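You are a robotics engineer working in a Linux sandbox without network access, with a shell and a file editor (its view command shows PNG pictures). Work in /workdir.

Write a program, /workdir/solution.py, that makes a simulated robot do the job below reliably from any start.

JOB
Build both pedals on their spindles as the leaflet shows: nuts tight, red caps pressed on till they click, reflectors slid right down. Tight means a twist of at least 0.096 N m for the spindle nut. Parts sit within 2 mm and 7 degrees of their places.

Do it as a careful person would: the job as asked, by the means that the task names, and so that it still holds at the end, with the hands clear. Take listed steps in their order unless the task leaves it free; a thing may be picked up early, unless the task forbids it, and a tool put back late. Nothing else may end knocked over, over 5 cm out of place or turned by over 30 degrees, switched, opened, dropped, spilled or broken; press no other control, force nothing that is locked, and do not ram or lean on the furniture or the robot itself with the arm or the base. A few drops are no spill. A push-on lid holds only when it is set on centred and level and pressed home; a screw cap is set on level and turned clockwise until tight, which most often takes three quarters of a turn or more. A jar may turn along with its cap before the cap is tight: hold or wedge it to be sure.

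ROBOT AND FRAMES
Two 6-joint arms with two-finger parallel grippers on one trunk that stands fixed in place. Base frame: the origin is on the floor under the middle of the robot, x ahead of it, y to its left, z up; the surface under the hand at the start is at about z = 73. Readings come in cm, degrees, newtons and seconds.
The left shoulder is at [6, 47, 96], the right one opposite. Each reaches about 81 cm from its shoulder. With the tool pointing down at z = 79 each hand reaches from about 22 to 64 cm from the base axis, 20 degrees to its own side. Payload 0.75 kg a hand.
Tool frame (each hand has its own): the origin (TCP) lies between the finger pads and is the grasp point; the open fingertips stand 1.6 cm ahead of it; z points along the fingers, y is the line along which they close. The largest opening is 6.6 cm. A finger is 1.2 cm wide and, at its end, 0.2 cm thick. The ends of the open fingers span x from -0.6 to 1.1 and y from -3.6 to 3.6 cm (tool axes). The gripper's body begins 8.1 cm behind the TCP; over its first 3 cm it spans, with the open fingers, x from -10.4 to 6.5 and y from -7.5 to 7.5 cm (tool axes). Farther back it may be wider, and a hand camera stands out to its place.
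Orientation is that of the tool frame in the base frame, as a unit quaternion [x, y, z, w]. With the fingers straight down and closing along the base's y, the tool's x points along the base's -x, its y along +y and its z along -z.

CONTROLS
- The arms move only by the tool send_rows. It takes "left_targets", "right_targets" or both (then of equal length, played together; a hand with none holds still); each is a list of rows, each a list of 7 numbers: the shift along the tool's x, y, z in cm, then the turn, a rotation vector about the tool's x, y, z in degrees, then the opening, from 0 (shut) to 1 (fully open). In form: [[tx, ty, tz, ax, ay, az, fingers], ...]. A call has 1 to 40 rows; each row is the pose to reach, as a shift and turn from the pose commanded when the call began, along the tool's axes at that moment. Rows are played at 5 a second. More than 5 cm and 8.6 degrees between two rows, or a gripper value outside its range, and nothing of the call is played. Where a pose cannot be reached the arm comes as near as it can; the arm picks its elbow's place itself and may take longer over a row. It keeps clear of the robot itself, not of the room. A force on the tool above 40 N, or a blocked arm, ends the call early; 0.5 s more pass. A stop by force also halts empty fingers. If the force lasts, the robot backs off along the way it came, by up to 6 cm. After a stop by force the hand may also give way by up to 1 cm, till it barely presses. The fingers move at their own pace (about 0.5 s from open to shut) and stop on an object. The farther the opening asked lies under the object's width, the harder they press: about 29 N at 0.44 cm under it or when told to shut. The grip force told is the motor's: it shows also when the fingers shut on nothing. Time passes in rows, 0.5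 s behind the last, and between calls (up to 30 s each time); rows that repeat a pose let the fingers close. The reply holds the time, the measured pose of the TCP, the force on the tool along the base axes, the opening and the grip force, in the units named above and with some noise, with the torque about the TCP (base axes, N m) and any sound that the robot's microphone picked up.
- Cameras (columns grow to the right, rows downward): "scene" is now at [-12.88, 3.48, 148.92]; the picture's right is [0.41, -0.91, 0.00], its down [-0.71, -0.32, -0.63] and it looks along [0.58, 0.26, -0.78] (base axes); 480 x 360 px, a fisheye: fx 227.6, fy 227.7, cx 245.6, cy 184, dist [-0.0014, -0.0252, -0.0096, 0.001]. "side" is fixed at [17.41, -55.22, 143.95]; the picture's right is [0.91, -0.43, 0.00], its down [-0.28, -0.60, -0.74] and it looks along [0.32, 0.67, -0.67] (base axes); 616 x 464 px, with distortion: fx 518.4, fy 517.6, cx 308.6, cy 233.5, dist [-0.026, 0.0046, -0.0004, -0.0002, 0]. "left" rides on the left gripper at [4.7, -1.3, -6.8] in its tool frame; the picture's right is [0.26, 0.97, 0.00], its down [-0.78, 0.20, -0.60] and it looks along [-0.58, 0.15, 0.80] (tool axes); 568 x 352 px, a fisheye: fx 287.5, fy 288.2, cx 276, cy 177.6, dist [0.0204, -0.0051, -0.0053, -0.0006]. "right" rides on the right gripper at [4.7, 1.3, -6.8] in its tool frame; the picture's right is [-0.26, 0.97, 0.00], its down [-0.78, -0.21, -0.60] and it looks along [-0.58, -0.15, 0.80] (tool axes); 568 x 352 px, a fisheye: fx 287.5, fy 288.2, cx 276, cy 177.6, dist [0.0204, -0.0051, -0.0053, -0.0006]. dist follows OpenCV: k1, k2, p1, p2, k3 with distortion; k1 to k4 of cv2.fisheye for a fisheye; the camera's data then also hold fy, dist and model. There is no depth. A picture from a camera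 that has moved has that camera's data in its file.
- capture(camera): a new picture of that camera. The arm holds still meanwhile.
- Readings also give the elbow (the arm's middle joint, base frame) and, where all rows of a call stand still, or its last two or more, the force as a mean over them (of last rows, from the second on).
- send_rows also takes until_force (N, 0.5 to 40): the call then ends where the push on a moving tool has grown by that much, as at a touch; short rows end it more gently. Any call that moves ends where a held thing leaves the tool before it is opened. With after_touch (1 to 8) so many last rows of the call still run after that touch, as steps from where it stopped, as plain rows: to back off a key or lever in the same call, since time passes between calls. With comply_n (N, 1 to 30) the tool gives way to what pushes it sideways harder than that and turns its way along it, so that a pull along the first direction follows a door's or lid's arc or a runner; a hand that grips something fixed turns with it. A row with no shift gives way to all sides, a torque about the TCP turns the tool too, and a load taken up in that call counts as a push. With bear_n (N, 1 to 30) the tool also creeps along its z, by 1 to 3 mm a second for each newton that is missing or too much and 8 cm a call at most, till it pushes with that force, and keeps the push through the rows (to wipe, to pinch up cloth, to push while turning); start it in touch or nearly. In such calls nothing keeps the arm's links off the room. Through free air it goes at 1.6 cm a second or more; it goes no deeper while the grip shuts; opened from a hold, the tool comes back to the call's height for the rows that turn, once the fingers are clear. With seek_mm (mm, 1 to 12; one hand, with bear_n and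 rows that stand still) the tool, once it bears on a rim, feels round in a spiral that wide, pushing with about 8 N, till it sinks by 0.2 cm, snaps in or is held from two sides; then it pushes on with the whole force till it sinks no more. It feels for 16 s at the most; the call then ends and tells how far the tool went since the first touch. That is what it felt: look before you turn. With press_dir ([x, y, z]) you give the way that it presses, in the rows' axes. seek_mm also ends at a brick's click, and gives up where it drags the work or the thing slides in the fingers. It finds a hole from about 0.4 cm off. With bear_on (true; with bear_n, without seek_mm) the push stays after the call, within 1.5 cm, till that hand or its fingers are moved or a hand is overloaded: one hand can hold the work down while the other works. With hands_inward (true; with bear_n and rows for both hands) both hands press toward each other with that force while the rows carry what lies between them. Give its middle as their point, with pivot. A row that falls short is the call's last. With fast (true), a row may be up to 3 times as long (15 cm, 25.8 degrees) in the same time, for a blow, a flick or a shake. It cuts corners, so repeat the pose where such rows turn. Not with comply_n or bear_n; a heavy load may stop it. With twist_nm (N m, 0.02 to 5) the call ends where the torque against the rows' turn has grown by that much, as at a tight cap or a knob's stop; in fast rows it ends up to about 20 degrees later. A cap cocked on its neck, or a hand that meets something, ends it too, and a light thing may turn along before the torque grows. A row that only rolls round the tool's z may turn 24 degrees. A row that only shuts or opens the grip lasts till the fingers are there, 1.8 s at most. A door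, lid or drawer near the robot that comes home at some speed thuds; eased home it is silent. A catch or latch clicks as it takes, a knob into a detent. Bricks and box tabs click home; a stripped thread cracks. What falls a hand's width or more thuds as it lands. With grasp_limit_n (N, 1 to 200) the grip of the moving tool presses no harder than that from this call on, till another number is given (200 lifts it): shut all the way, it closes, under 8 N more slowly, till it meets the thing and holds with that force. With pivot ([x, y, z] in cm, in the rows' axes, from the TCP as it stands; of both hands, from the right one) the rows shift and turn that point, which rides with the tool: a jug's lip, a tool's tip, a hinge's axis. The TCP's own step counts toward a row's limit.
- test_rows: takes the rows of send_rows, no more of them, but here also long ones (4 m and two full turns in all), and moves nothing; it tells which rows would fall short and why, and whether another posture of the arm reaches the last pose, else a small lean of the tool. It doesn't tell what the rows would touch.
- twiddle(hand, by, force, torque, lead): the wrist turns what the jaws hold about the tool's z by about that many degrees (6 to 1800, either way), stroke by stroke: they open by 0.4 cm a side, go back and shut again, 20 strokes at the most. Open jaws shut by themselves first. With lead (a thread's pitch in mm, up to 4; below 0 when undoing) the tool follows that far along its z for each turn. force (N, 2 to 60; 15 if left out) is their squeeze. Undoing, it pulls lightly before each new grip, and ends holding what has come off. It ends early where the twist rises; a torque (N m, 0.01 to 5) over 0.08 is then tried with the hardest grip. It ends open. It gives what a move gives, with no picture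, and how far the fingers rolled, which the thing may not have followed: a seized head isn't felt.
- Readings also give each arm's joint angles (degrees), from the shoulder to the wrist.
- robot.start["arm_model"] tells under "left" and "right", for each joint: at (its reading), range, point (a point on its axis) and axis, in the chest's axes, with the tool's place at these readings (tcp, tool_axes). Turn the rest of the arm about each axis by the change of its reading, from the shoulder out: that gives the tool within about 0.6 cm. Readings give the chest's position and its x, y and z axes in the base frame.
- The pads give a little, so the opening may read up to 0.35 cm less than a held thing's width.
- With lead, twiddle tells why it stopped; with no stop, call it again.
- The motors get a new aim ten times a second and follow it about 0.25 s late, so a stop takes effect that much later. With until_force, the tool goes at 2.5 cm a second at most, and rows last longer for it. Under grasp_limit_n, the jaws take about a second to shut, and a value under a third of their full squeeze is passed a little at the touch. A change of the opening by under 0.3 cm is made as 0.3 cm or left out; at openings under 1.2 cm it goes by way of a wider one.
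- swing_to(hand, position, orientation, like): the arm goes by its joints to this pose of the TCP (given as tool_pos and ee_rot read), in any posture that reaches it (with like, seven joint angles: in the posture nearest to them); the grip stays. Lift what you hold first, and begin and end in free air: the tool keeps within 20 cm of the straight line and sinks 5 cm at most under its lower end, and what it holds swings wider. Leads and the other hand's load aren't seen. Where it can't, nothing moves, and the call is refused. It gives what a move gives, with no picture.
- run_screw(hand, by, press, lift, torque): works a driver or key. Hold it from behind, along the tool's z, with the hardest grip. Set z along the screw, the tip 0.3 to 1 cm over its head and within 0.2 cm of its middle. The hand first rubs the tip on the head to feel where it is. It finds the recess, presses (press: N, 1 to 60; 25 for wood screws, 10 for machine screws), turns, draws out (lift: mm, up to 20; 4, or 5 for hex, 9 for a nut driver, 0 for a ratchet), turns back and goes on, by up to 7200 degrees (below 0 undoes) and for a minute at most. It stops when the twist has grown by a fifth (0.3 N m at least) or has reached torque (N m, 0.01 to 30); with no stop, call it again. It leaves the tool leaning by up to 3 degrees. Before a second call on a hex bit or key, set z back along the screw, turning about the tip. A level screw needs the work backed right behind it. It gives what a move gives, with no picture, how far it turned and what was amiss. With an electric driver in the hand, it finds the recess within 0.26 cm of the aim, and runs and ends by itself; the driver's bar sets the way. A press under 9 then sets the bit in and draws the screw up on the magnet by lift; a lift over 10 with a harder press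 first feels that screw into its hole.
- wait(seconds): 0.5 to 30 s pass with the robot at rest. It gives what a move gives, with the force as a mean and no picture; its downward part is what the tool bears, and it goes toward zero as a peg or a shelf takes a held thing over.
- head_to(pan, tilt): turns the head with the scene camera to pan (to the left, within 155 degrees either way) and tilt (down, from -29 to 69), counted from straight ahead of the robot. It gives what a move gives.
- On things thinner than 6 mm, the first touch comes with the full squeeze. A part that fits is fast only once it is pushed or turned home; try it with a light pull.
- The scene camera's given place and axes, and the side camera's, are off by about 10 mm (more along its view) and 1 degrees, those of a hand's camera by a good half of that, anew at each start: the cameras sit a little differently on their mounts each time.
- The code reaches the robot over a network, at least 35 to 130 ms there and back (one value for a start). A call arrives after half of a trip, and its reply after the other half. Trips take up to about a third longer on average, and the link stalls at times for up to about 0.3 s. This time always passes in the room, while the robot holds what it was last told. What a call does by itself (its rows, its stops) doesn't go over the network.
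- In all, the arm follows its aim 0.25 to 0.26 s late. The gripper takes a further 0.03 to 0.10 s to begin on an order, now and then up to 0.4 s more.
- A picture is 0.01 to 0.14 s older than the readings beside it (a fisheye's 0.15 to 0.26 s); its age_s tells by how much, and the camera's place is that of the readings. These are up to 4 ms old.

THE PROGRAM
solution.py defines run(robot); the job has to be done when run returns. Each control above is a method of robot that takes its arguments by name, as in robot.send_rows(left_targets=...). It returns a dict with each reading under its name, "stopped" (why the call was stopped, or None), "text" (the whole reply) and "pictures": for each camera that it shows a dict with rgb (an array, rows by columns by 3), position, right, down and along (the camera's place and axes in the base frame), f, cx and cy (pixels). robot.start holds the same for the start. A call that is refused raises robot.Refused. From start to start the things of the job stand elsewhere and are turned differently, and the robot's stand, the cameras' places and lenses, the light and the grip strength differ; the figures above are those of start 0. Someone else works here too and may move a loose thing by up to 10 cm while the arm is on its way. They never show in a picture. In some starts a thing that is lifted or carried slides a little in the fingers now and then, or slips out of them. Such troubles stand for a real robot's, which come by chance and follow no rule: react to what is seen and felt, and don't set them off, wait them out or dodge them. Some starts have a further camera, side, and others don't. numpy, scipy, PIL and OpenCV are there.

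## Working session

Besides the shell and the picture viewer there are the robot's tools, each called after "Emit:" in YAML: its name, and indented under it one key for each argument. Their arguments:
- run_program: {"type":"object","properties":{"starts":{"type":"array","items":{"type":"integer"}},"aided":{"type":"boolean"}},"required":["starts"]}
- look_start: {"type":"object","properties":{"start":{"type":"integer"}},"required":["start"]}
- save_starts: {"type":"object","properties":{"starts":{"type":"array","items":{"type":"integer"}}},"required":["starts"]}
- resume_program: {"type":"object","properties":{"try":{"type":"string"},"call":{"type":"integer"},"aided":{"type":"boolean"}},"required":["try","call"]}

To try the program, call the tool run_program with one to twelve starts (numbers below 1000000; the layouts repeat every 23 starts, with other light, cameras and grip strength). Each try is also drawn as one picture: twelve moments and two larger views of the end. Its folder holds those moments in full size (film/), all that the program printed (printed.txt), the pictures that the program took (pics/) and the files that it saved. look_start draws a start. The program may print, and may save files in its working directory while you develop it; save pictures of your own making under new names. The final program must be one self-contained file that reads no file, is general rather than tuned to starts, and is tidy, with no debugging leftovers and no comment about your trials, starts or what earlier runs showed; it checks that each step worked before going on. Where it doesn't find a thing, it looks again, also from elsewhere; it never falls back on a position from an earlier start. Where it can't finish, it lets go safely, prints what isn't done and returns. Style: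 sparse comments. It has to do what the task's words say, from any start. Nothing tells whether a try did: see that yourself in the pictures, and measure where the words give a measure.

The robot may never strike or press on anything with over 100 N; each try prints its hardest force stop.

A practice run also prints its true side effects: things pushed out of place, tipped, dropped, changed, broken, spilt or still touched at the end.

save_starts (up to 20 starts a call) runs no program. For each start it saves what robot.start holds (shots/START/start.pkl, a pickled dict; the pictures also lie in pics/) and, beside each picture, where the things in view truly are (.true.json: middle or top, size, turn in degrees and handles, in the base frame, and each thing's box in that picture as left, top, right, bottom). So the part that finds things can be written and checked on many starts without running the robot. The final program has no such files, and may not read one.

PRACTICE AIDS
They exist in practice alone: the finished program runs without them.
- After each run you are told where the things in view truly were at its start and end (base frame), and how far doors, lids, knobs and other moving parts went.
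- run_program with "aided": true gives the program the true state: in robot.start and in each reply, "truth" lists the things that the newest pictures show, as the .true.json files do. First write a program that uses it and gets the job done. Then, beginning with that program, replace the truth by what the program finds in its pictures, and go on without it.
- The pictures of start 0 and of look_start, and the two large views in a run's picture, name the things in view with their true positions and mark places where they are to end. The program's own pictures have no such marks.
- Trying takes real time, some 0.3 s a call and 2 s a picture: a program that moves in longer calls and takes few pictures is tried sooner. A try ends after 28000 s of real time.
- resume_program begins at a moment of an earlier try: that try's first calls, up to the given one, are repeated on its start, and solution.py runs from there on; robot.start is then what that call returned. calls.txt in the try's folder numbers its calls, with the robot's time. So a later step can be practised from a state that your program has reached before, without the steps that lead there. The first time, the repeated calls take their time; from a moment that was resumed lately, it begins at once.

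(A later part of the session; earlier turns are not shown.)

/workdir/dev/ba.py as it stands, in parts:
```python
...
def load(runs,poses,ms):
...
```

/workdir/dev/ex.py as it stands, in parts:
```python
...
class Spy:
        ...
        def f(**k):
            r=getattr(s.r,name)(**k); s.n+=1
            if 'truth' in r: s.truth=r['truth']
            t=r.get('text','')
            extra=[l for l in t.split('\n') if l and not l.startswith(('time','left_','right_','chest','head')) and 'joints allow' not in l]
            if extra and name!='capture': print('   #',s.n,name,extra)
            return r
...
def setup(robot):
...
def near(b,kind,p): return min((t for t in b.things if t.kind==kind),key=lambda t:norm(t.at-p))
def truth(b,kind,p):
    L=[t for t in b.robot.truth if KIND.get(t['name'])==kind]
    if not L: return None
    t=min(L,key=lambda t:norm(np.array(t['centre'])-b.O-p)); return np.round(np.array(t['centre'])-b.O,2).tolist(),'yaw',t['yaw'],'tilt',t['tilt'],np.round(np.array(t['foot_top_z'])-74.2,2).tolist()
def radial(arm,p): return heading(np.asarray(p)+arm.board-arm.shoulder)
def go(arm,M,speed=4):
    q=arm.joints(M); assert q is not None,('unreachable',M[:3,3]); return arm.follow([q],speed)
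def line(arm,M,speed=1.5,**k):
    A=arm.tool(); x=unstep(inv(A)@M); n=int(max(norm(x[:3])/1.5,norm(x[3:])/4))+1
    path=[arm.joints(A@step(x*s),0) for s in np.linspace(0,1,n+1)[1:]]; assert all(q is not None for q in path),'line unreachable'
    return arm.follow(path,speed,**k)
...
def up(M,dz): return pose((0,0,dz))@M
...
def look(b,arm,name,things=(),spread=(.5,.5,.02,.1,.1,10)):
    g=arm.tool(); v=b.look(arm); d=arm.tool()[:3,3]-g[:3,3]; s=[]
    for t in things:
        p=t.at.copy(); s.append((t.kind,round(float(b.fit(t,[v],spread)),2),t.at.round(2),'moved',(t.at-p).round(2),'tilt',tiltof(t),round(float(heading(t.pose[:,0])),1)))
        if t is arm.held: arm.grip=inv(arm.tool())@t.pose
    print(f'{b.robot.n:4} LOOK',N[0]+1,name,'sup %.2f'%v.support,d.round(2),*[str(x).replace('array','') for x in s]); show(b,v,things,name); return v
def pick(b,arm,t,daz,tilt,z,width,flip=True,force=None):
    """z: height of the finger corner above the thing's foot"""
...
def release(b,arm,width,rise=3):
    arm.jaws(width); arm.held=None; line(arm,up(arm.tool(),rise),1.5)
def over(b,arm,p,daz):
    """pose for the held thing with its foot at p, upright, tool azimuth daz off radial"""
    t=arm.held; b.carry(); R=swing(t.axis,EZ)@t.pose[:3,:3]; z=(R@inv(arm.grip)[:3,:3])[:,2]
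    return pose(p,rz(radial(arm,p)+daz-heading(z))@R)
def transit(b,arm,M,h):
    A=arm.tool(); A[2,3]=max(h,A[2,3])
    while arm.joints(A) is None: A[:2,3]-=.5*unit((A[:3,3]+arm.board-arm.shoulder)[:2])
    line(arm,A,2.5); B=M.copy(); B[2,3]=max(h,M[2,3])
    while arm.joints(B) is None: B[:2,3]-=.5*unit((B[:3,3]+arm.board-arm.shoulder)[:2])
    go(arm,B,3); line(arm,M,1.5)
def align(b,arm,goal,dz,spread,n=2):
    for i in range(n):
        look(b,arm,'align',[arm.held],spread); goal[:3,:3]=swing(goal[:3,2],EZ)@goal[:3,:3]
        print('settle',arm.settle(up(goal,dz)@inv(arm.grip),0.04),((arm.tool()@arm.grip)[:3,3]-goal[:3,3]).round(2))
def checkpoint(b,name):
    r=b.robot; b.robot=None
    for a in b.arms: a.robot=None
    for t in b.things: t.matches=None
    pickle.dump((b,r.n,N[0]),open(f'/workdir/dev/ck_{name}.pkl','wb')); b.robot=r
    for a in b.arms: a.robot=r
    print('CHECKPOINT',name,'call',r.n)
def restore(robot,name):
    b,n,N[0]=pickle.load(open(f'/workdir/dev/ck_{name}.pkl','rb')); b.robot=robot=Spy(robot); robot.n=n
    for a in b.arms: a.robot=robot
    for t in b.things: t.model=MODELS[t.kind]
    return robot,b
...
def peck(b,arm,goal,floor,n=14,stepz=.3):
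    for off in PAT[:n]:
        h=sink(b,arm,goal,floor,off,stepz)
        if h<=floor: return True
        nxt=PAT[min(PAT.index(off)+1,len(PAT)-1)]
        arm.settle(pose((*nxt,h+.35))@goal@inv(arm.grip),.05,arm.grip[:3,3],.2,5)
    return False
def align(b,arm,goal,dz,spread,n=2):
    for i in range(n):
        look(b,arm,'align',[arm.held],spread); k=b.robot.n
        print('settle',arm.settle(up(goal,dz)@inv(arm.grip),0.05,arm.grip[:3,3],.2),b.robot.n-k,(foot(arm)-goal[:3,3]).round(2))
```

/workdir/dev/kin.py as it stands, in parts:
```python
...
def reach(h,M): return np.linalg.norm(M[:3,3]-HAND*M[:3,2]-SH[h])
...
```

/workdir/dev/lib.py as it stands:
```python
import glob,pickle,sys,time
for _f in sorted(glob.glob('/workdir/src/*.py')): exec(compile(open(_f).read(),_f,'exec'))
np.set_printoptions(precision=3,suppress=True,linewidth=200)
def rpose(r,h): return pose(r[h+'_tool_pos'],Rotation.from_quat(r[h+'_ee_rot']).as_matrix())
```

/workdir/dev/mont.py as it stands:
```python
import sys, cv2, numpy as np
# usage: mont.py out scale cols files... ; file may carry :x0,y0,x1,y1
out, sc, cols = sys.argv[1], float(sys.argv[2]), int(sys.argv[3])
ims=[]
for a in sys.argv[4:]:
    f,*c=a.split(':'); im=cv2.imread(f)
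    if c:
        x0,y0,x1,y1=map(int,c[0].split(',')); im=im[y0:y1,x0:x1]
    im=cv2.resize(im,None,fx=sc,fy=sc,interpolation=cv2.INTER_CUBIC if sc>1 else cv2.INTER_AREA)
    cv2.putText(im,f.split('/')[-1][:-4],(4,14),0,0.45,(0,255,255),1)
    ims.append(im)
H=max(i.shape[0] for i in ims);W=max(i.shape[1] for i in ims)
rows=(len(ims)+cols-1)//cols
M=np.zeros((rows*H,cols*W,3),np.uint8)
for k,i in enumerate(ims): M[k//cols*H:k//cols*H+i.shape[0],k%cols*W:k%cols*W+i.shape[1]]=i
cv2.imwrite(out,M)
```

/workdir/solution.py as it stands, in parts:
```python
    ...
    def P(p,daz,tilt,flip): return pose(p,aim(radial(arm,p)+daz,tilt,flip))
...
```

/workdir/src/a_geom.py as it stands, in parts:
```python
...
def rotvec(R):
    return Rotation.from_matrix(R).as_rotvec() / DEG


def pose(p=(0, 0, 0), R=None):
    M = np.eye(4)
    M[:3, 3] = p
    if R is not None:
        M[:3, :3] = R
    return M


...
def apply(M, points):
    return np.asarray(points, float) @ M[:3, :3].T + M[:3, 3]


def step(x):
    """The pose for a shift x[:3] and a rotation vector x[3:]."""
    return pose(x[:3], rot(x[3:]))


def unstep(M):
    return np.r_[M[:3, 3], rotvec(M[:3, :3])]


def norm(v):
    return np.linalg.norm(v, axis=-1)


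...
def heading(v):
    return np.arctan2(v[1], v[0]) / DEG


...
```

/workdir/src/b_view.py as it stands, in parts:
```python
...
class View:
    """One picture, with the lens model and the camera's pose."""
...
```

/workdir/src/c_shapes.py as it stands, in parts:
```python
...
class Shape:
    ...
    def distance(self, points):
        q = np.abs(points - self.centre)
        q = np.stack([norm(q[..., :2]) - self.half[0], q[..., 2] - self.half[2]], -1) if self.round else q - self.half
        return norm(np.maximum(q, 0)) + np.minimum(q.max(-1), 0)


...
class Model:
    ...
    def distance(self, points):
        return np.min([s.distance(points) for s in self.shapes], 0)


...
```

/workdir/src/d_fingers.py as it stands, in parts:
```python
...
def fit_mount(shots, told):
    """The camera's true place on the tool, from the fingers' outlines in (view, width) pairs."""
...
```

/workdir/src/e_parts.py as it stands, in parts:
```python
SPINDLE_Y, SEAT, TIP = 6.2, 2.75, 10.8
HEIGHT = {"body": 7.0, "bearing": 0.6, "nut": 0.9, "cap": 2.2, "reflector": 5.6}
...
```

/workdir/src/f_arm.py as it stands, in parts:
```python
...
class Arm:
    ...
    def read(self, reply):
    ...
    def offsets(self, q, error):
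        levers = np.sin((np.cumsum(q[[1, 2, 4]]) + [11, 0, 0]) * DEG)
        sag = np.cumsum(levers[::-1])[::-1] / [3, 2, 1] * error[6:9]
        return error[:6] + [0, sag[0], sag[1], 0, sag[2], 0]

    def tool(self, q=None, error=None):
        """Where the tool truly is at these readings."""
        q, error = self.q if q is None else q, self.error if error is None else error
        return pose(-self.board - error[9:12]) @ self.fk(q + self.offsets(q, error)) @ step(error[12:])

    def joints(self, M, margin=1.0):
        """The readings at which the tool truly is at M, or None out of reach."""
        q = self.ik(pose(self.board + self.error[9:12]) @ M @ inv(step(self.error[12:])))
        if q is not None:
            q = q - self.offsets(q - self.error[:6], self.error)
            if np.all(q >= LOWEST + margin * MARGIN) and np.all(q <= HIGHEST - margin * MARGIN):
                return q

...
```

```bash
cd /workdir/dev; cat > t5.py <<'E'
from ex import *
class Fake:
    def __init__(s,st): s.start=st
for run in sorted(glob.glob('/workdir/runs/006_*')):
    st,log=pickle.load(open(run+'/log.pkl','rb')); f=Fake(st); f.Refused=None
    robot,b=setup(f); arm=b.arms[1]; pics=[e for e in log if e[0]=='pic']
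    arm.read(pics[0][2]); arm.mount,_=fit_mount([(View(st['pictures']['right']),6.6),(View(pics[0][3]),arm.width)],arm.lens)
    print(run,unstep(inv(arm.lens)@arm.mount))
    e0=None
    for e,name in zip(pics,'s 0+ 0- 1+ 1- 2+ 2- 3+ 3- 4+ 4- 5+ 5-'.split()):
        arm.read(e[2]); qr=arm.q; v=View(e[3]); arm.q=arm.ik(v.told@inv(arm.lens)); arm.cover[12:,12:]+=np.diag(SPREAD[12:]**2)*4
        b.look(arm,v); b.look(arm,v)
        if e0 is None: e0=arm.error.copy()
        T=arm.tool(); P=arm.tool(error=e0); R=rz(radial(arm,T[:3,3])).T
        print(name,'%.2f'%v.support,'rad,tan,z',(R@(T[:3,3]-P[:3,3])).round(2),'rot',(R@rotvec(T[:3,:3]@P[:3,:3].T)).round(2),'dq',(arm.ik(pose(b.O+e0[9:12])@T@inv(step(e0[12:])))-arm.q-arm.offsets(arm.q,e0)).round(2))
E
python t5.py
```

```text
/workdir/runs/006_start0 [ 0.019 -0.502  0.32   0.607 -0.197 -0.499]
s 0.93 rad,tan,z [0. 0. 0.] rot [0. 0. 0.] dq [-0.  0. -0. -0.  0.  0.]
0+ 0.89 rad,tan,z [ 0.02 -0.04  0.04] rot [ 0.02  0.06 -0.01] dq [-0.05  0.03 -0.17  0.13  0.16 -0.17]
0- 0.93 rad,tan,z [ 0.02 -0.06  0.  ] rot [0.05 0.02 0.02] dq [-0.09  0.03 -0.06  0.16 -0.   -0.19]
1+ 0.92 rad,tan,z [-0.01 -0.05  0.01] rot [-0.    0.03  0.01] dq [-0.05 -0.02  0.01  0.06  0.01 -0.1 ]
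1- 0.93 rad,tan,z [ 0.02 -0.04 -0.05] rot [ 0.06  0.01 -0.  ] dq [-0.07  0.07 -0.04  0.11 -0.05 -0.1 ]
2+ 0.92 rad,tan,z [ 0.03 -0.06  0.  ] rot [ 0.04  0.03 -0.  ] dq [-0.08  0.07 -0.14  0.15  0.06 -0.17]
2- 0.93 rad,tan,z [ 0.01 -0.06  0.01] rot [0.04 0.02 0.03] dq [-0.08 -0.   -0.03  0.15  0.   -0.19]
3+ 0.92 rad,tan,z [ 0.   -0.05  0.04] rot [0.03 0.03 0.01] dq [-0.06 -0.02 -0.06  0.13  0.06 -0.17]
3- 0.91 rad,tan,z [ 0.01 -0.05  0.02] rot [0.04 0.02 0.  ] dq [-0.07 -0.   -0.04  0.13  0.02 -0.15]
4+ 0.92 rad,tan,z [ 0.   -0.04 -0.02] rot [ 0.04  0.01 -0.  ] dq [-0.06  0.01  0.01  0.08 -0.04 -0.07]
4- 0.91 rad,tan,z [ 0.01 -0.08  0.01] rot [ 0.03  0.03 -0.  ] dq [-0.09  0.01 -0.05  0.13  0.03 -0.17]
5+ 0.91 rad,tan,z [ 0.   -0.05  0.03] rot [0.05 0.06 0.  ] dq [-0.07 -0.   -0.1   0.19  0.11 -0.21]
5- 0.93 rad,tan,z [ 0.04 -0.09  0.03] rot [0.06 0.07 0.03] dq [-0.13  0.08 -0.24  0.3   0.14 -0.38]
/workdir/runs/006_start1 [ 0.142  0.216  0.129  0.035  0.093 -0.381]
s 0.91 rad,tan,z [0. 0. 0.] rot [0. 0. 0.] dq [ 0.  0. -0.  0.  0.  0.]
0+ 0.89 rad,tan,z [-0.05  0.02 -0.01] rot [-0.06 -0.03 -0.04] dq [ 0.05 -0.08  0.18 -0.24 -0.07  0.27]
0- 0.90 rad,tan,z [-0.07 -0.04  0.03] rot [-0.06 -0.06 -0.03] dq [-0.01 -0.18  0.28 -0.2  -0.13  0.18]
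1+ 0.88 rad,tan,z [-0.06 -0.02 -0.03] rot [-0.01 -0.05  0.  ] dq [-0.02 -0.11  0.27 -0.14 -0.19  0.14]
1- 0.90 rad,tan,z [-0.01 -0.03  0.02] rot [-0.06 -0.04 -0.04] dq [-0.   -0.04  0.04 -0.14 -0.01  0.12]
2+ 0.90 rad,tan,z [-0.02 -0.01  0.01] rot [-0.03 -0.05 -0.04] dq [ 0.01 -0.06  0.11 -0.14 -0.05  0.16]
2- 0.89 rad,tan,z [-0.04  0.03 -0.  ] rot [-0.11 -0.05 -0.04] dq [ 0.09 -0.08  0.17 -0.35 -0.05  0.34]
3+ 0.89 rad,tan,z [-0.01  0.01  0.01] rot [-0.05 -0.05 -0.03] dq [ 0.04 -0.04  0.07 -0.17 -0.02  0.18]
3- 0.91 rad,tan,z [-0.02  0.01 -0.01] rot [-0.07 -0.05 -0.01] dq [ 0.04 -0.05  0.13 -0.24 -0.08  0.23]
4+ 0.87 rad,tan,z [-0.05  0.01 -0.  ] rot [-0.09 -0.07 -0.05] dq [ 0.06 -0.1   0.21 -0.32 -0.1   0.34]
4- 0.91 rad,tan,z [-0.05  0.02  0.01] rot [-0.06 -0.05 -0.03] dq [ 0.05 -0.1   0.2  -0.26 -0.08  0.27]
5+ 0.91 rad,tan,z [-0.03 -0.01 -0.01] rot [-0.07  0.01 -0.02] dq [ 0.02 -0.04  0.09 -0.15 -0.01  0.12]
5- 0.90 rad,tan,z [-0.02  0.01 -0.  ] rot [-0.05 -0.05 -0.02] dq [ 0.03 -0.04  0.1  -0.18 -0.07  0.18]
/workdir/runs/006_start2 [ 0.161  0.017 -1.023  0.185 -0.282 -0.617]
s 0.91 rad,tan,z [0. 0. 0.] rot [0. 0. 0.] dq [ 0.  0. -0.  0.  0.  0.]
0+ 0.91 rad,tan,z [-0.   -0.03  0.01] rot [-0.01  0.04 -0.  ] dq [-0.03  0.01 -0.05  0.04  0.08 -0.07]
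0- 0.92 rad,tan,z [0.04 0.04 0.02] rot [ 0.04 -0.06  0.05] dq [ 0.02  0.04 -0.1   0.06 -0.01 -0.04]
1+ 0.91 rad,tan,z [-0.   -0.    0.02] rot [-0.01  0.04 -0.05] dq [ 0.01  0.01 -0.07 -0.01  0.11  0.02]
1- 0.92 rad,tan,z [ 0.01 -0.02  0.01] rot [ 0.03  0.03 -0.01] dq [-0.03  0.03 -0.09  0.08  0.07 -0.08]
2+ 0.92 rad,tan,z [ 0.01 -0.02 -0.  ] rot [ 0.04  0.07 -0.  ] dq [-0.03  0.06 -0.14  0.12  0.13 -0.12]
2- 0.91 rad,tan,z [ 0.02 -0.02 -0.04] rot [-0.01  0.02  0.02] dq [-0.03  0.08 -0.07  0.03 -0.   -0.07]
3+ 0.91 rad,tan,z [ 0.01 -0.02  0.02] rot [-0.    0.01 -0.02] dq [-0.02  0.02 -0.08  0.02  0.07 -0.03]
3- 0.91 rad,tan,z [-0.   -0.02  0.  ] rot [ 0.01  0.06 -0.02] dq [-0.03  0.02 -0.07  0.07  0.1  -0.07]
4+ 0.92 rad,tan,z [-0.01 -0.03 -0.01] rot [0.03 0.06 0.02] dq [-0.04 -0.01 -0.01  0.11  0.05 -0.12]
4- 0.90 rad,tan,z [-0.02 -0.01 -0.  ] rot [-0.02  0.05 -0.01] dq [-0.01 -0.03  0.03 -0.01  0.04 -0.01]
5+ 0.92 rad,tan,z [-0.01 -0.02  0.02] rot [ 0.    0.03 -0.04] dq [-0.01  0.   -0.05  0.02  0.08 -0.01]
5- 0.93 rad,tan,z [-0.01 -0.02 -0.01] rot [ 0.01  0.04 -0.02] dq [-0.02 -0.01  0.02  0.02  0.02 -0.02]
```

```bash
cd /workdir
sed -i 's/^SPINDLE_Y, SEAT, TIP = 6.2, 2.75, 10.8/SPINDLE_Y, SEAT, TIP = 6.2, 2.6, 10.8/' src/e_parts.py
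cat > solution.py <<'E'
import sys; sys.path.insert(0,'/workdir/dev')
from ex import *
def run(robot):
    robot,b=restore(robot,'body0'); arm=b.arms[1]; S=np.array([0,-SPINDLE_Y,0])
    body=near(b,'body',S); body.pose=pose(S+[0,0,SEAT],rz(28))
    t=near(b,'bearing',(-3,-16.5,1)); tilt=40
    pick(b,arm,t,-15,tilt,0.15,3.6)
    line(arm,up(arm.tool(),3),1.5); look(b,arm,'lifted',[t],(.1,.1,.05,1,1,2)); print(truth(b,'bearing',t.at))
    goal=over(b,arm,S+[0,0,9.0],-15)
    transit(b,arm,up(goal,2.6)@inv(arm.grip),14); align(b,arm,goal,2.3,(.05,.05,.02,1,1,2)); print(truth(b,'bearing',t.at))
    print(peck(b,arm,goal,1.3)); print(peck(b,arm,goal,0.1,3,.25)); look(b,arm,'down',[t],(.1,.1,.1,2,2,2)); print(truth(b,'bearing',t.at))
    release(b,arm,3.6,2); look(b,arm,'released',[t],(.2,.2,.5,2,2,5)); print(truth(b,'bearing',t.at))
    checkpoint(b,'bearing0')
    p=S+[0,0,12.5]
    for daz,tl,flip in ((-15,50,False),(15,55,False)):
        go(arm,pose(p+[0,0,2],aim(radial(arm,p)+daz,tl,flip)),2); look(b,arm,'side')
E
```

```text
(no output)
```

Emit:
resume_program:
  try: "011_start0"
  call: 82
  aided: true

```text
start 0: the program crashed; ended at 102 s after 5 calls; force stops 0; side effects: none; picture: runs/013_start0/film.png
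truly, at the start (base frame, cm): pedal body middle [65.6, 16.8, 77.7], turned 28.0 degrees; pedal bearing middle [55.5, 16.0, 75.3], turned -90.0 degrees; amber reflector middle [54.5, 24.0, 77.0], turned -90.0 degrees; amber reflector middle [54.5, 29.5, 77.0], turned -90.0 degrees; pedal body middle [64.7, -15.7, 77.7], turned 19.0 degrees; pedal bearing middle [55.5, -17.0, 75.3], turned -90.0 degrees; amber reflector middle [54.5, -25.0, 77.0], turned -90.0 degrees; amber reflector middle [54.5, -30.5, 77.0], turned -90.0 degrees; spindle nut middle [42.9, 14.9, 74.6], turned 28.0 degrees; dust cap middle [36.8, 20.6, 74.1], turned -153.0 degrees; spindle nut middle [47.0, -17.0, 74.6], turned -90.0 degrees; dust cap middle [41.9, -23.9, 75.3], turned -177.0 degrees; blue nipple driver middle [36.2, 49.0, 79.6], turned -90.0 degrees; rim plug middle [25.3, 47.6, 75.2], turned -90.0 degrees; driver holder middle [36.0, 49.0, 75.3], turned -90.0 degrees; rim plug middle [21.7, 47.6, 75.2], turned -90.0 degrees
truly, at the end (base frame, cm): pedal body middle [65.6, 16.8, 77.7], turned 28.0 degrees; pedal bearing middle [55.5, 16.0, 75.3], turned -90.0 degrees; amber reflector middle [54.5, 24.0, 77.0], turned -90.0 degrees; amber reflector middle [54.5, 29.5, 77.0], turned -90.0 degrees; pedal body middle [58.5, -6.7, 80.3], turned 28.0 degrees; pedal bearing middle [55.5, -17.0, 75.3], turned -90.0 degrees; amber reflector middle [54.5, -25.0, 77.0], turned -90.0 degrees; amber reflector middle [54.5, -30.5, 77.0], turned -90.0 degrees; spindle nut middle [42.9, 14.9, 74.6], turned 28.0 degrees; dust cap middle [36.8, 20.6, 74.1], turned -153.0 degrees; spindle nut middle [47.0, -17.0, 74.6], turned -90.0 degrees; dust cap middle [41.9, -23.9, 75.3], turned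 -177.0 degrees; pedal holder middle [58.5, -0.5, 79.6], turned -90.0 degrees; pedal parts board middle [56.5, -0.5, 74.7], turned -90.0 degrees; pedal leaflet middle [83.8, 1.3, 86.3], turned -91.0 degrees; blue nipple driver middle [36.2, 49.0, 79.6], turned -90.0 degrees
  87 LOOK 12 pre sup 0.76 [-0.05 -0.11 -0.07] ('bearing', 0.94, ([ -2.98, -16.53,   0.8 ]), 'moved', ([ 0.02, -0.03, -0.  ]), 'tilt', ([0., 0.]), -90.0)
Traceback (most recent call last):
  File "solution.py", line 7, in run
    pick(b,arm,t,-15,tilt,0.15,3.6)
    ~~~~^^^^^^^^^^^^^^^^^^^^^^^^^^^
  File "/workdir/dev/ex.py", line 68, in pick
    line(arm,up(G(),top+2.5),2); look(b,arm,'pre',[t]); line(arm,up(G(),0.6),1); look(b,arm,'pre2',[t]); print('settle',arm.settle(G(),0.07)); log(b,arm,'at')
                                                        ~~~~^^^^^^^^^^^^^^^^^^^
  File "/workdir/dev/ex.py", line 35, in line
    path=[arm.joints(A@step(x*s),0) for s in np.linspace(0,1,n+1)[1:]]; assert all(q is not None for q in path),'line unreachable'
                                                                               ~~~^^^^^^^^^^^^^^^^^^^^^^^^^^^^^
AssertionError: line unreachable
```

```bash
cd /workdir; cat > src/h_plan.py <<'E'
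def hand_points(width):
    """Points on the gripper (tool axes) and the room that each one needs."""
    rows = []
    for back in np.r_[0, 0.4, 0.9, np.arange(1.5, 8.4, 0.75)]:
        xs = np.linspace(-0.05 - 0.36 * back, 0.95 + 0.2 * back, int(3 + 0.7 * back))
        ys = width / 2 + np.array([0.1 * back, min(0.22 + 0.44 * back, 3.1)])
        rows += [(x, s * y, 1.6 - back, min(0.2 * back, 0.6)) for x in xs for y in ys for s in (1, -1)]
    rows += itertools.product((-3, -1.5, 0, 1.5, 3), np.arange(-7, 7.1, 1.4), (-8.5, -11), [1.2])
    rows += [(x, y, z, 1.1) for x, z in ((-4.5, -8.7), (-6, -8.7), (-7.5, -8.7), (-9, -9.2), (-10, -9.8), (-9, -12.5),
                                         (4.7, -7.2), (6, -7.4), (6, -9.5)) for y in (-2.2, -0.7, 0.7, 2.2)]
    rows += [(0, 0, z, 4.5) for z in (-14, -17, -20)]
    return np.array(rows)


def clearance(points, room, things):
    least = np.min(points[:, 2] - TABLE - room)
    for thing in things:
        local = apply(inv(thing.pose), points)
        close = norm(local) < thing.model.radius + room + least
        if close.any():
            least = min(least, np.min(thing.model.distance(local[close]) - room[close]))
    return least


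def hand_clearance(M, width, things):
    points = hand_points(width)
    return clearance(apply(M, points[:, :3]), points[:, 3], things)


def up(M, height):
    return pose((0, 0, height)) @ M


def radial(arm, point):
    return heading(point + arm.board - arm.shoulder)


def effort(arm, poses):
    """How awkward the worst of these poses is; inf out of reach."""
    worst = 0
    for M in poses:
        q = arm.joints(M)
        if q is None:
            return np.inf
        worst = max(worst, (max(75 - q[2], 0) / 28) ** 2 + (max(38 - q[4], 0) / 16) ** 2
                    + (max(abs(q[5]) - 160, 0) / 12) ** 2 + (q[3] / 110) ** 2)
    return worst


def pinch(height, azimuth, tilt, flip):
    """The tool's pose in a part's frame, with the fingers' lowest corner on its axis at this height."""
    R = aim(azimuth, tilt, flip)
    x = 0.45 - 0.5 * np.clip(R[2, 0] / 0.4, -1, 1)
    lowest = min((R @ (corner, 0, 1.6))[2] for corner in (-0.05, 0.95))
    return pose(np.r_[-(R @ (x, 0, 1.6))[:2], height - lowest], R)


def best_clear(options, things, widths, rises):
    """The cheapest (cost, pose) at which the hand has room, also on its way down."""
    best = np.inf, None
    for cost, M in sorted(options, key=lambda option: option[0]):
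        if cost >= best[0]:
            break
        room = min(hand_clearance(up(M, rise), width, things) for rise in rises for width in widths)
        if room > 0 and cost + 2 * max(0.1 - room, 0) < best[0]:
            best = cost + 2 * max(0.1 - room, 0), M
    return best


def raised(arm, M, height):
    """A pose like M at this height or above, drawn in toward the shoulder as far as reach asks."""
    M = up(M, max(height - M[2, 3], 0))
    inward = pose(rz(radial(arm, M[:3, 3])) @ (-0.7, 0, 0))
    for _ in range(25):
        if arm.joints(M, 0.5) is not None:
            return M
        M = inward @ M


def straight(arm, A, B):
    x = unstep(inv(A) @ B)
    n = int(max(norm(x[:3]) / 1.5, norm(x[3:]) / 4)) + 1
    return [q for q in (arm.joints(A @ step(x * s), 0) for s in np.linspace(0, 1, n + 1)[1:]) if q is not None]
E
cat >> dev/ex.py <<'E'
def choose(b,arm,t,zs,place,hover,open_w,tilts=range(30,52,3),flips=(True,),azs=None,place_az=None):
    best=(np.inf,)
    others=[o for o in b.things if o is not t]
    for tilt,flip in itertools.product(tilts,flips):
        r=radial(arm,t.at); o=[]
        for az in azs if azs is not None else r+np.arange(-60,61,5):
            M=pose(t.at)@pinch(zs,az,tilt,flip); o.append((effort(arm,[M,up(M,3)]),M))
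        c1,G=best_clear(o,others,[open_w],[0,2])
        if G is None: continue
        r=radial(arm,place); o=[]
        for az in place_az if place_az is not None else r+np.arange(-60,61,5):
            M=pose(place)@pinch(zs,az,tilt,flip); o.append((effort(arm,[M,up(M,hover)]),M))
        c2,Pl=min(o,key=lambda o:o[0])
        c=c1+1.5*c2+((tilt-36)/12)**2
        if c<best[0]: best=(c,tilt,flip,heading(G[:3,2])-radial(arm,t.at),heading(Pl[:3,2])-radial(arm,place))
    print('plan',np.round(best,1)); return best[1:]
E
cat > solution.py <<'E'
import sys; sys.path.insert(0,'/workdir/dev')
from ex import *
def run(robot):
    robot,b=restore(robot,'body0'); arm=b.arms[1]; S=np.array([0,-SPINDLE_Y,0])
    body=near(b,'body',S); body.pose=pose(S+[0,0,SEAT],rz(28))
    t=near(b,'bearing',(-3,-16.5,1)); tilt,flip,d1,d2=choose(b,arm,t,.15,S+[0,0,9],3,3.6)
    pick(b,arm,t,d1,tilt,0.15,3.6)
    line(arm,up(arm.tool(),3),1.5); look(b,arm,'lifted',[t],(.1,.1,.05,1,1,2)); print(truth(b,'bearing',t.at))
    goal=over(b,arm,S+[0,0,9.0],d2)
    transit(b,arm,up(goal,2.6)@inv(arm.grip),14); align(b,arm,goal,2.3,(.05,.05,.02,1,1,2)); print(truth(b,'bearing',t.at))
    print(peck(b,arm,goal,1.3)); print(peck(b,arm,goal,0.1,3,.25)); look(b,arm,'down',[t],(.1,.1,.1,2,2,2)); print(truth(b,'bearing',t.at))
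    release(b,arm,3.6,2); look(b,arm,'released',[t],(.2,.2,.5,2,2,5)); print(truth(b,'bearing',t.at))
    checkpoint(b,'bearing0')
    p=S+[0,0,12.5]
    for daz,tl,flip in ((-15,42,False),):
        go(arm,pose(p+[0,0,2],aim(radial(arm,p)+daz,tl,flip)),2); look(b,arm,'side')
E
```

```text
(no output)
```

Emit:
resume_program:
  try: "011_start0"
  call: 82
  aided: true

```text
start 0: the program ran to its end; ended at 290 s after 200 calls; force stops 0; side effects: none; picture: runs/014_start0/film.png
truly, at the start (base frame, cm): pedal body middle [65.6, 16.8, 77.7], turned 28.0 degrees; pedal bearing middle [55.5, 16.0, 75.3], turned -90.0 degrees; amber reflector middle [54.5, 24.0, 77.0], turned -90.0 degrees; amber reflector middle [54.5, 29.5, 77.0], turned -90.0 degrees; pedal body middle [64.7, -15.7, 77.7], turned 19.0 degrees; pedal bearing middle [55.5, -17.0, 75.3], turned -90.0 degrees; amber reflector middle [54.5, -25.0, 77.0], turned -90.0 degrees; amber reflector middle [54.5, -30.5, 77.0], turned -90.0 degrees; spindle nut middle [42.9, 14.9, 74.6], turned 28.0 degrees; dust cap middle [36.8, 20.6, 74.1], turned -153.0 degrees; spindle nut middle [47.0, -17.0, 74.6], turned -90.0 degrees; dust cap middle [41.9, -23.9, 75.3], turned -177.0 degrees; blue nipple driver middle [36.2, 49.0, 79.6], turned -90.0 degrees; rim plug middle [25.3, 47.6, 75.2], turned -90.0 degrees; driver holder middle [36.0, 49.0, 75.3], turned -90.0 degrees; rim plug middle [21.7, 47.6, 75.2], turned -90.0 degrees
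truly, at the end (base frame, cm): pedal body middle [65.6, 16.8, 77.7], turned 28.0 degrees; pedal bearing middle [55.5, 16.0, 75.3], turned -90.0 degrees; amber reflector middle [54.5, 24.0, 77.0], turned -90.0 degrees; amber reflector middle [54.5, 29.5, 77.0], turned -90.0 degrees; pedal body middle [58.5, -6.7, 80.3], turned 28.0 degrees; pedal bearing middle [58.5, -6.7, 85.1], turned -9.0 degrees; amber reflector middle [54.5, -25.0, 77.0], turned -90.0 degrees; amber reflector middle [54.5, -30.5, 77.0], turned -90.0 degrees; spindle nut middle [42.9, 14.9, 74.6], turned 28.0 degrees; dust cap middle [36.8, 20.6, 74.1], turned -153.0 degrees; spindle nut middle [47.0, -17.0, 74.6], turned -90.0 degrees; dust cap middle [41.9, -23.9, 75.3], turned -177.0 degrees; pedal holder middle [58.5, -0.5, 79.6], turned -90.0 degrees; pedal parts board middle [56.5, -0.5, 74.7], turned -90.0 degrees; pedal leaflet middle [83.8, 1.3, 86.3], turned -91.0 degrees; blue nipple driver middle [36.2, 49.0, 79.6], turned -90.0 degrees
0.13 -0.02] ('bearing', 0.9, ([ -2.94, -16.3 ,   3.87]), 'moved', ([ 0.  ,  0.  , -0.03]), 'tilt', ([ 0.2, -0.2]), -90.1)
([-2.9, -16.3, 4.3], 'yaw', -90.0, 'tilt', 0, [4.0, 4.6])
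 105 LOOK 16 align sup 0.91 [ 0.03 -0.14  0.01] ('bearing', 0.92, ([-0.03, -6.27, 11.67]), 'moved', ([ 0.,  0., -0.]), 'tilt', ([-0.3, -0.2]), -8.8)
settle True 4 [ 0.01 -0.01  2.3 ]
 111 LOOK 17 align sup 0.92 [-0.   -0.12  0.01] ('bearing', 0.93, ([ 0.02, -6.33, 11.31]), 'moved', ([ 0., -0., -0.]), 'tilt', ([ 0.3, -0.4]), -9.3)
settle True 5 [-0.01  0.01  2.48]
([0.1, -6.3, 11.8], 'yaw', -9.0, 'tilt', 1, [11.5, 12.2])
122   sink (-3,6,206) (13,2,176) (5,10,166) (3,10,163) (3,10,163) (3,10,162) [-5.4 -2.5  6. ]
131   sink (1,-2,163) (3,2,160) (3,2,161) (3,3,161) [-7.5 -4.1  5.1]
140   sink (-5,-1,164) (6,3,160) (6,4,160) (7,4,161) [-12.1  -7.3   5.1]
151   sink (-6,-11,191) (0,-5,175) (-6,-3,163) (-1,-1,159) (0,-1,159) (1,-1,160) [-10.6  -7.5   4.3]
159   sink (13,6,166) (11,8,165) (8,9,163) [-7.1 -6.1  4. ]
168   sink (7,-7,165) (2,2,160) (4,1,159) (3,1,159) [-8.3 -4.5  3.5]
177   sink (-8,4,161) (-7,5,161) (-6,5,161) (1,11,157) [-13.8 -11.5   5.8]
187   sink (8,-7,171) (5,2,165) (6,-1,165) (8,1,163) (9,1,163) [-6.5 -3.1  5.1]
196   sink (13,11,165) (15,13,162) (14,14,163) (14,14,163) [-9.9 -7.1  5.2]
206   sink (-12,-13,175) (-4,-1,164) (-3,-1,162) (-1,0,161) (-3,1,162) [-10.2  -5.8   3.8]
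218   sink (-5,10,213) (-1,9,166) (10,21,165) (6,14,157) (6,15,158) (6,14,157) (6,14,157) [-11.6  -9.3   3.6]
227   sink (5,-15,175) (2,0,161) (1,1,163) (3,1,159) (3,0,161) [-2.6 -0.8  5.5]
236   sink (-10,6,164) (2,27,164) (-1,13,158) (0,14,159) [-4.2 -2.   2.7]
246   sink (22,3,212) (16,-20,174) (36,-1,173) (25,-3,172) (16,0,174) [12.5  7.6 -2.1]
False
255   sink (11,14,186) (21,23,195) (17,18,187) (14,11,189) [12.8  7.  -2.2]
261   sink (3,-2,179) (5,5,159) (10,10,158) (9,10,159) (11,11,158) [13.5  7.6 -3.5]
267   sink (7,2,179) (9,10,162) (9,12,162) (9,11,161) (9,10,161) [-8.3 -3.9  0.9]
False
 274 LOOK 18 down sup 0.92 [ 0.03 -0.07  0.06] ('bearing', 0.95, ([ 0.02, -6.29, 11.23]), 'moved', ([-0.01, -0.  ,  0.  ]), 'tilt', ([-0.3,  0.5]), -8.6)
([0.0, -6.3, 11.6], 'yaw', -8.0, 'tilt', 3, [11.2, 12.0])
 278 LOOK 19 released sup 0.84 [ 0.13 -0.02  0.22] ('bearing', 1.0, ([ 0.05, -6.25, 10.69]), 'moved', ([ 0.03,  0.04, -0.53]), 'tilt', ([-0.4,  0.5]), -8.6)
([0.0, -6.2, 10.9], 'yaw', -9.0, 'tilt', 7, [10.5, 11.4])
CHECKPOINT bearing0 call 278
 282 LOOK 20 side sup 0.87 [ 0.09 -0.01  0.1 ]
```

```bash
cd /workdir; ls runs/014_start0/pics | tail -8; python dev/mont.py /tmp/a.png 1.1 2 $(ls runs/014_start0/pics/*right.png | tail -4)
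```

```text
132_right.json
132_right.png
308_right.json
308_right.png
313_right.json
313_right.png
317_right.json
317_right.png
```

View /tmp/a.png

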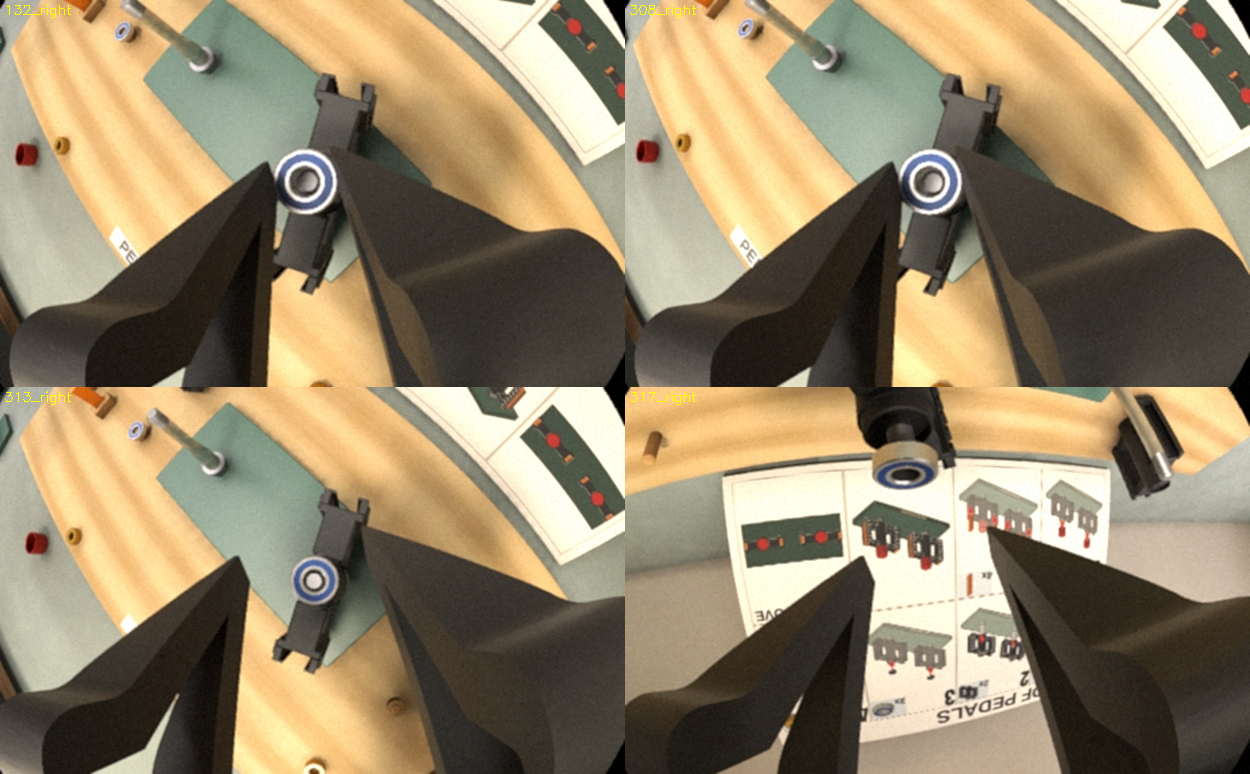

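```bash
cd /workdir; ls; ls src dev runs; wc -l src/* dev/*.py solution.py
```

```text
dev
pics
runs
shots
solution.py
src
start0
dev:
__pycache__
ba.pkl
ba.py
ck_bearing0.pkl
ck_body-6.pkl
ck_body0.pkl
dump.py
ex.py
fingerba.py
kin.py
lib.py
mont.py
pm.py
t1.py
t2.py
t3.py
t4.py
t5.py
tri.py
tri2.py
zoom.py

runs:
003_start0
004_start0
005_start1
005_start2
005_start3
005_start7
006_start0
006_start1
006_start2
007_start0
007_start1
008_start1
009_start1
010_start1
011_start0
011_start1
012_start1
013_start0
014_start0

src:
a_geom.py
b_view.py
c_shapes.py
d_fingers.py
e_parts.py
f_arm.py
g_bench.py
h_plan.py
  103 src/a_geom.py
   99 src/b_view.py
  188 src/c_shapes.py
   69 src/d_fingers.py
   42 src/e_parts.py
  183 src/f_arm.py
   77 src/g_bench.py
   83 src/h_plan.py
   56 dev/ba.py
    4 dev/dump.py
  146 dev/ex.py
   71 dev/fingerba.py
   41 dev/kin.py
    4 dev/lib.py
   16 dev/mont.py
   57 dev/pm.py
   21 dev/t1.py
   12 dev/t2.py
   20 dev/t3.py
   23 dev/t4.py
   15 dev/t5.py
   32 dev/tri.py
    7 dev/tri2.py
   17 dev/zoom.py
   16 solution.py
 1402 total
```

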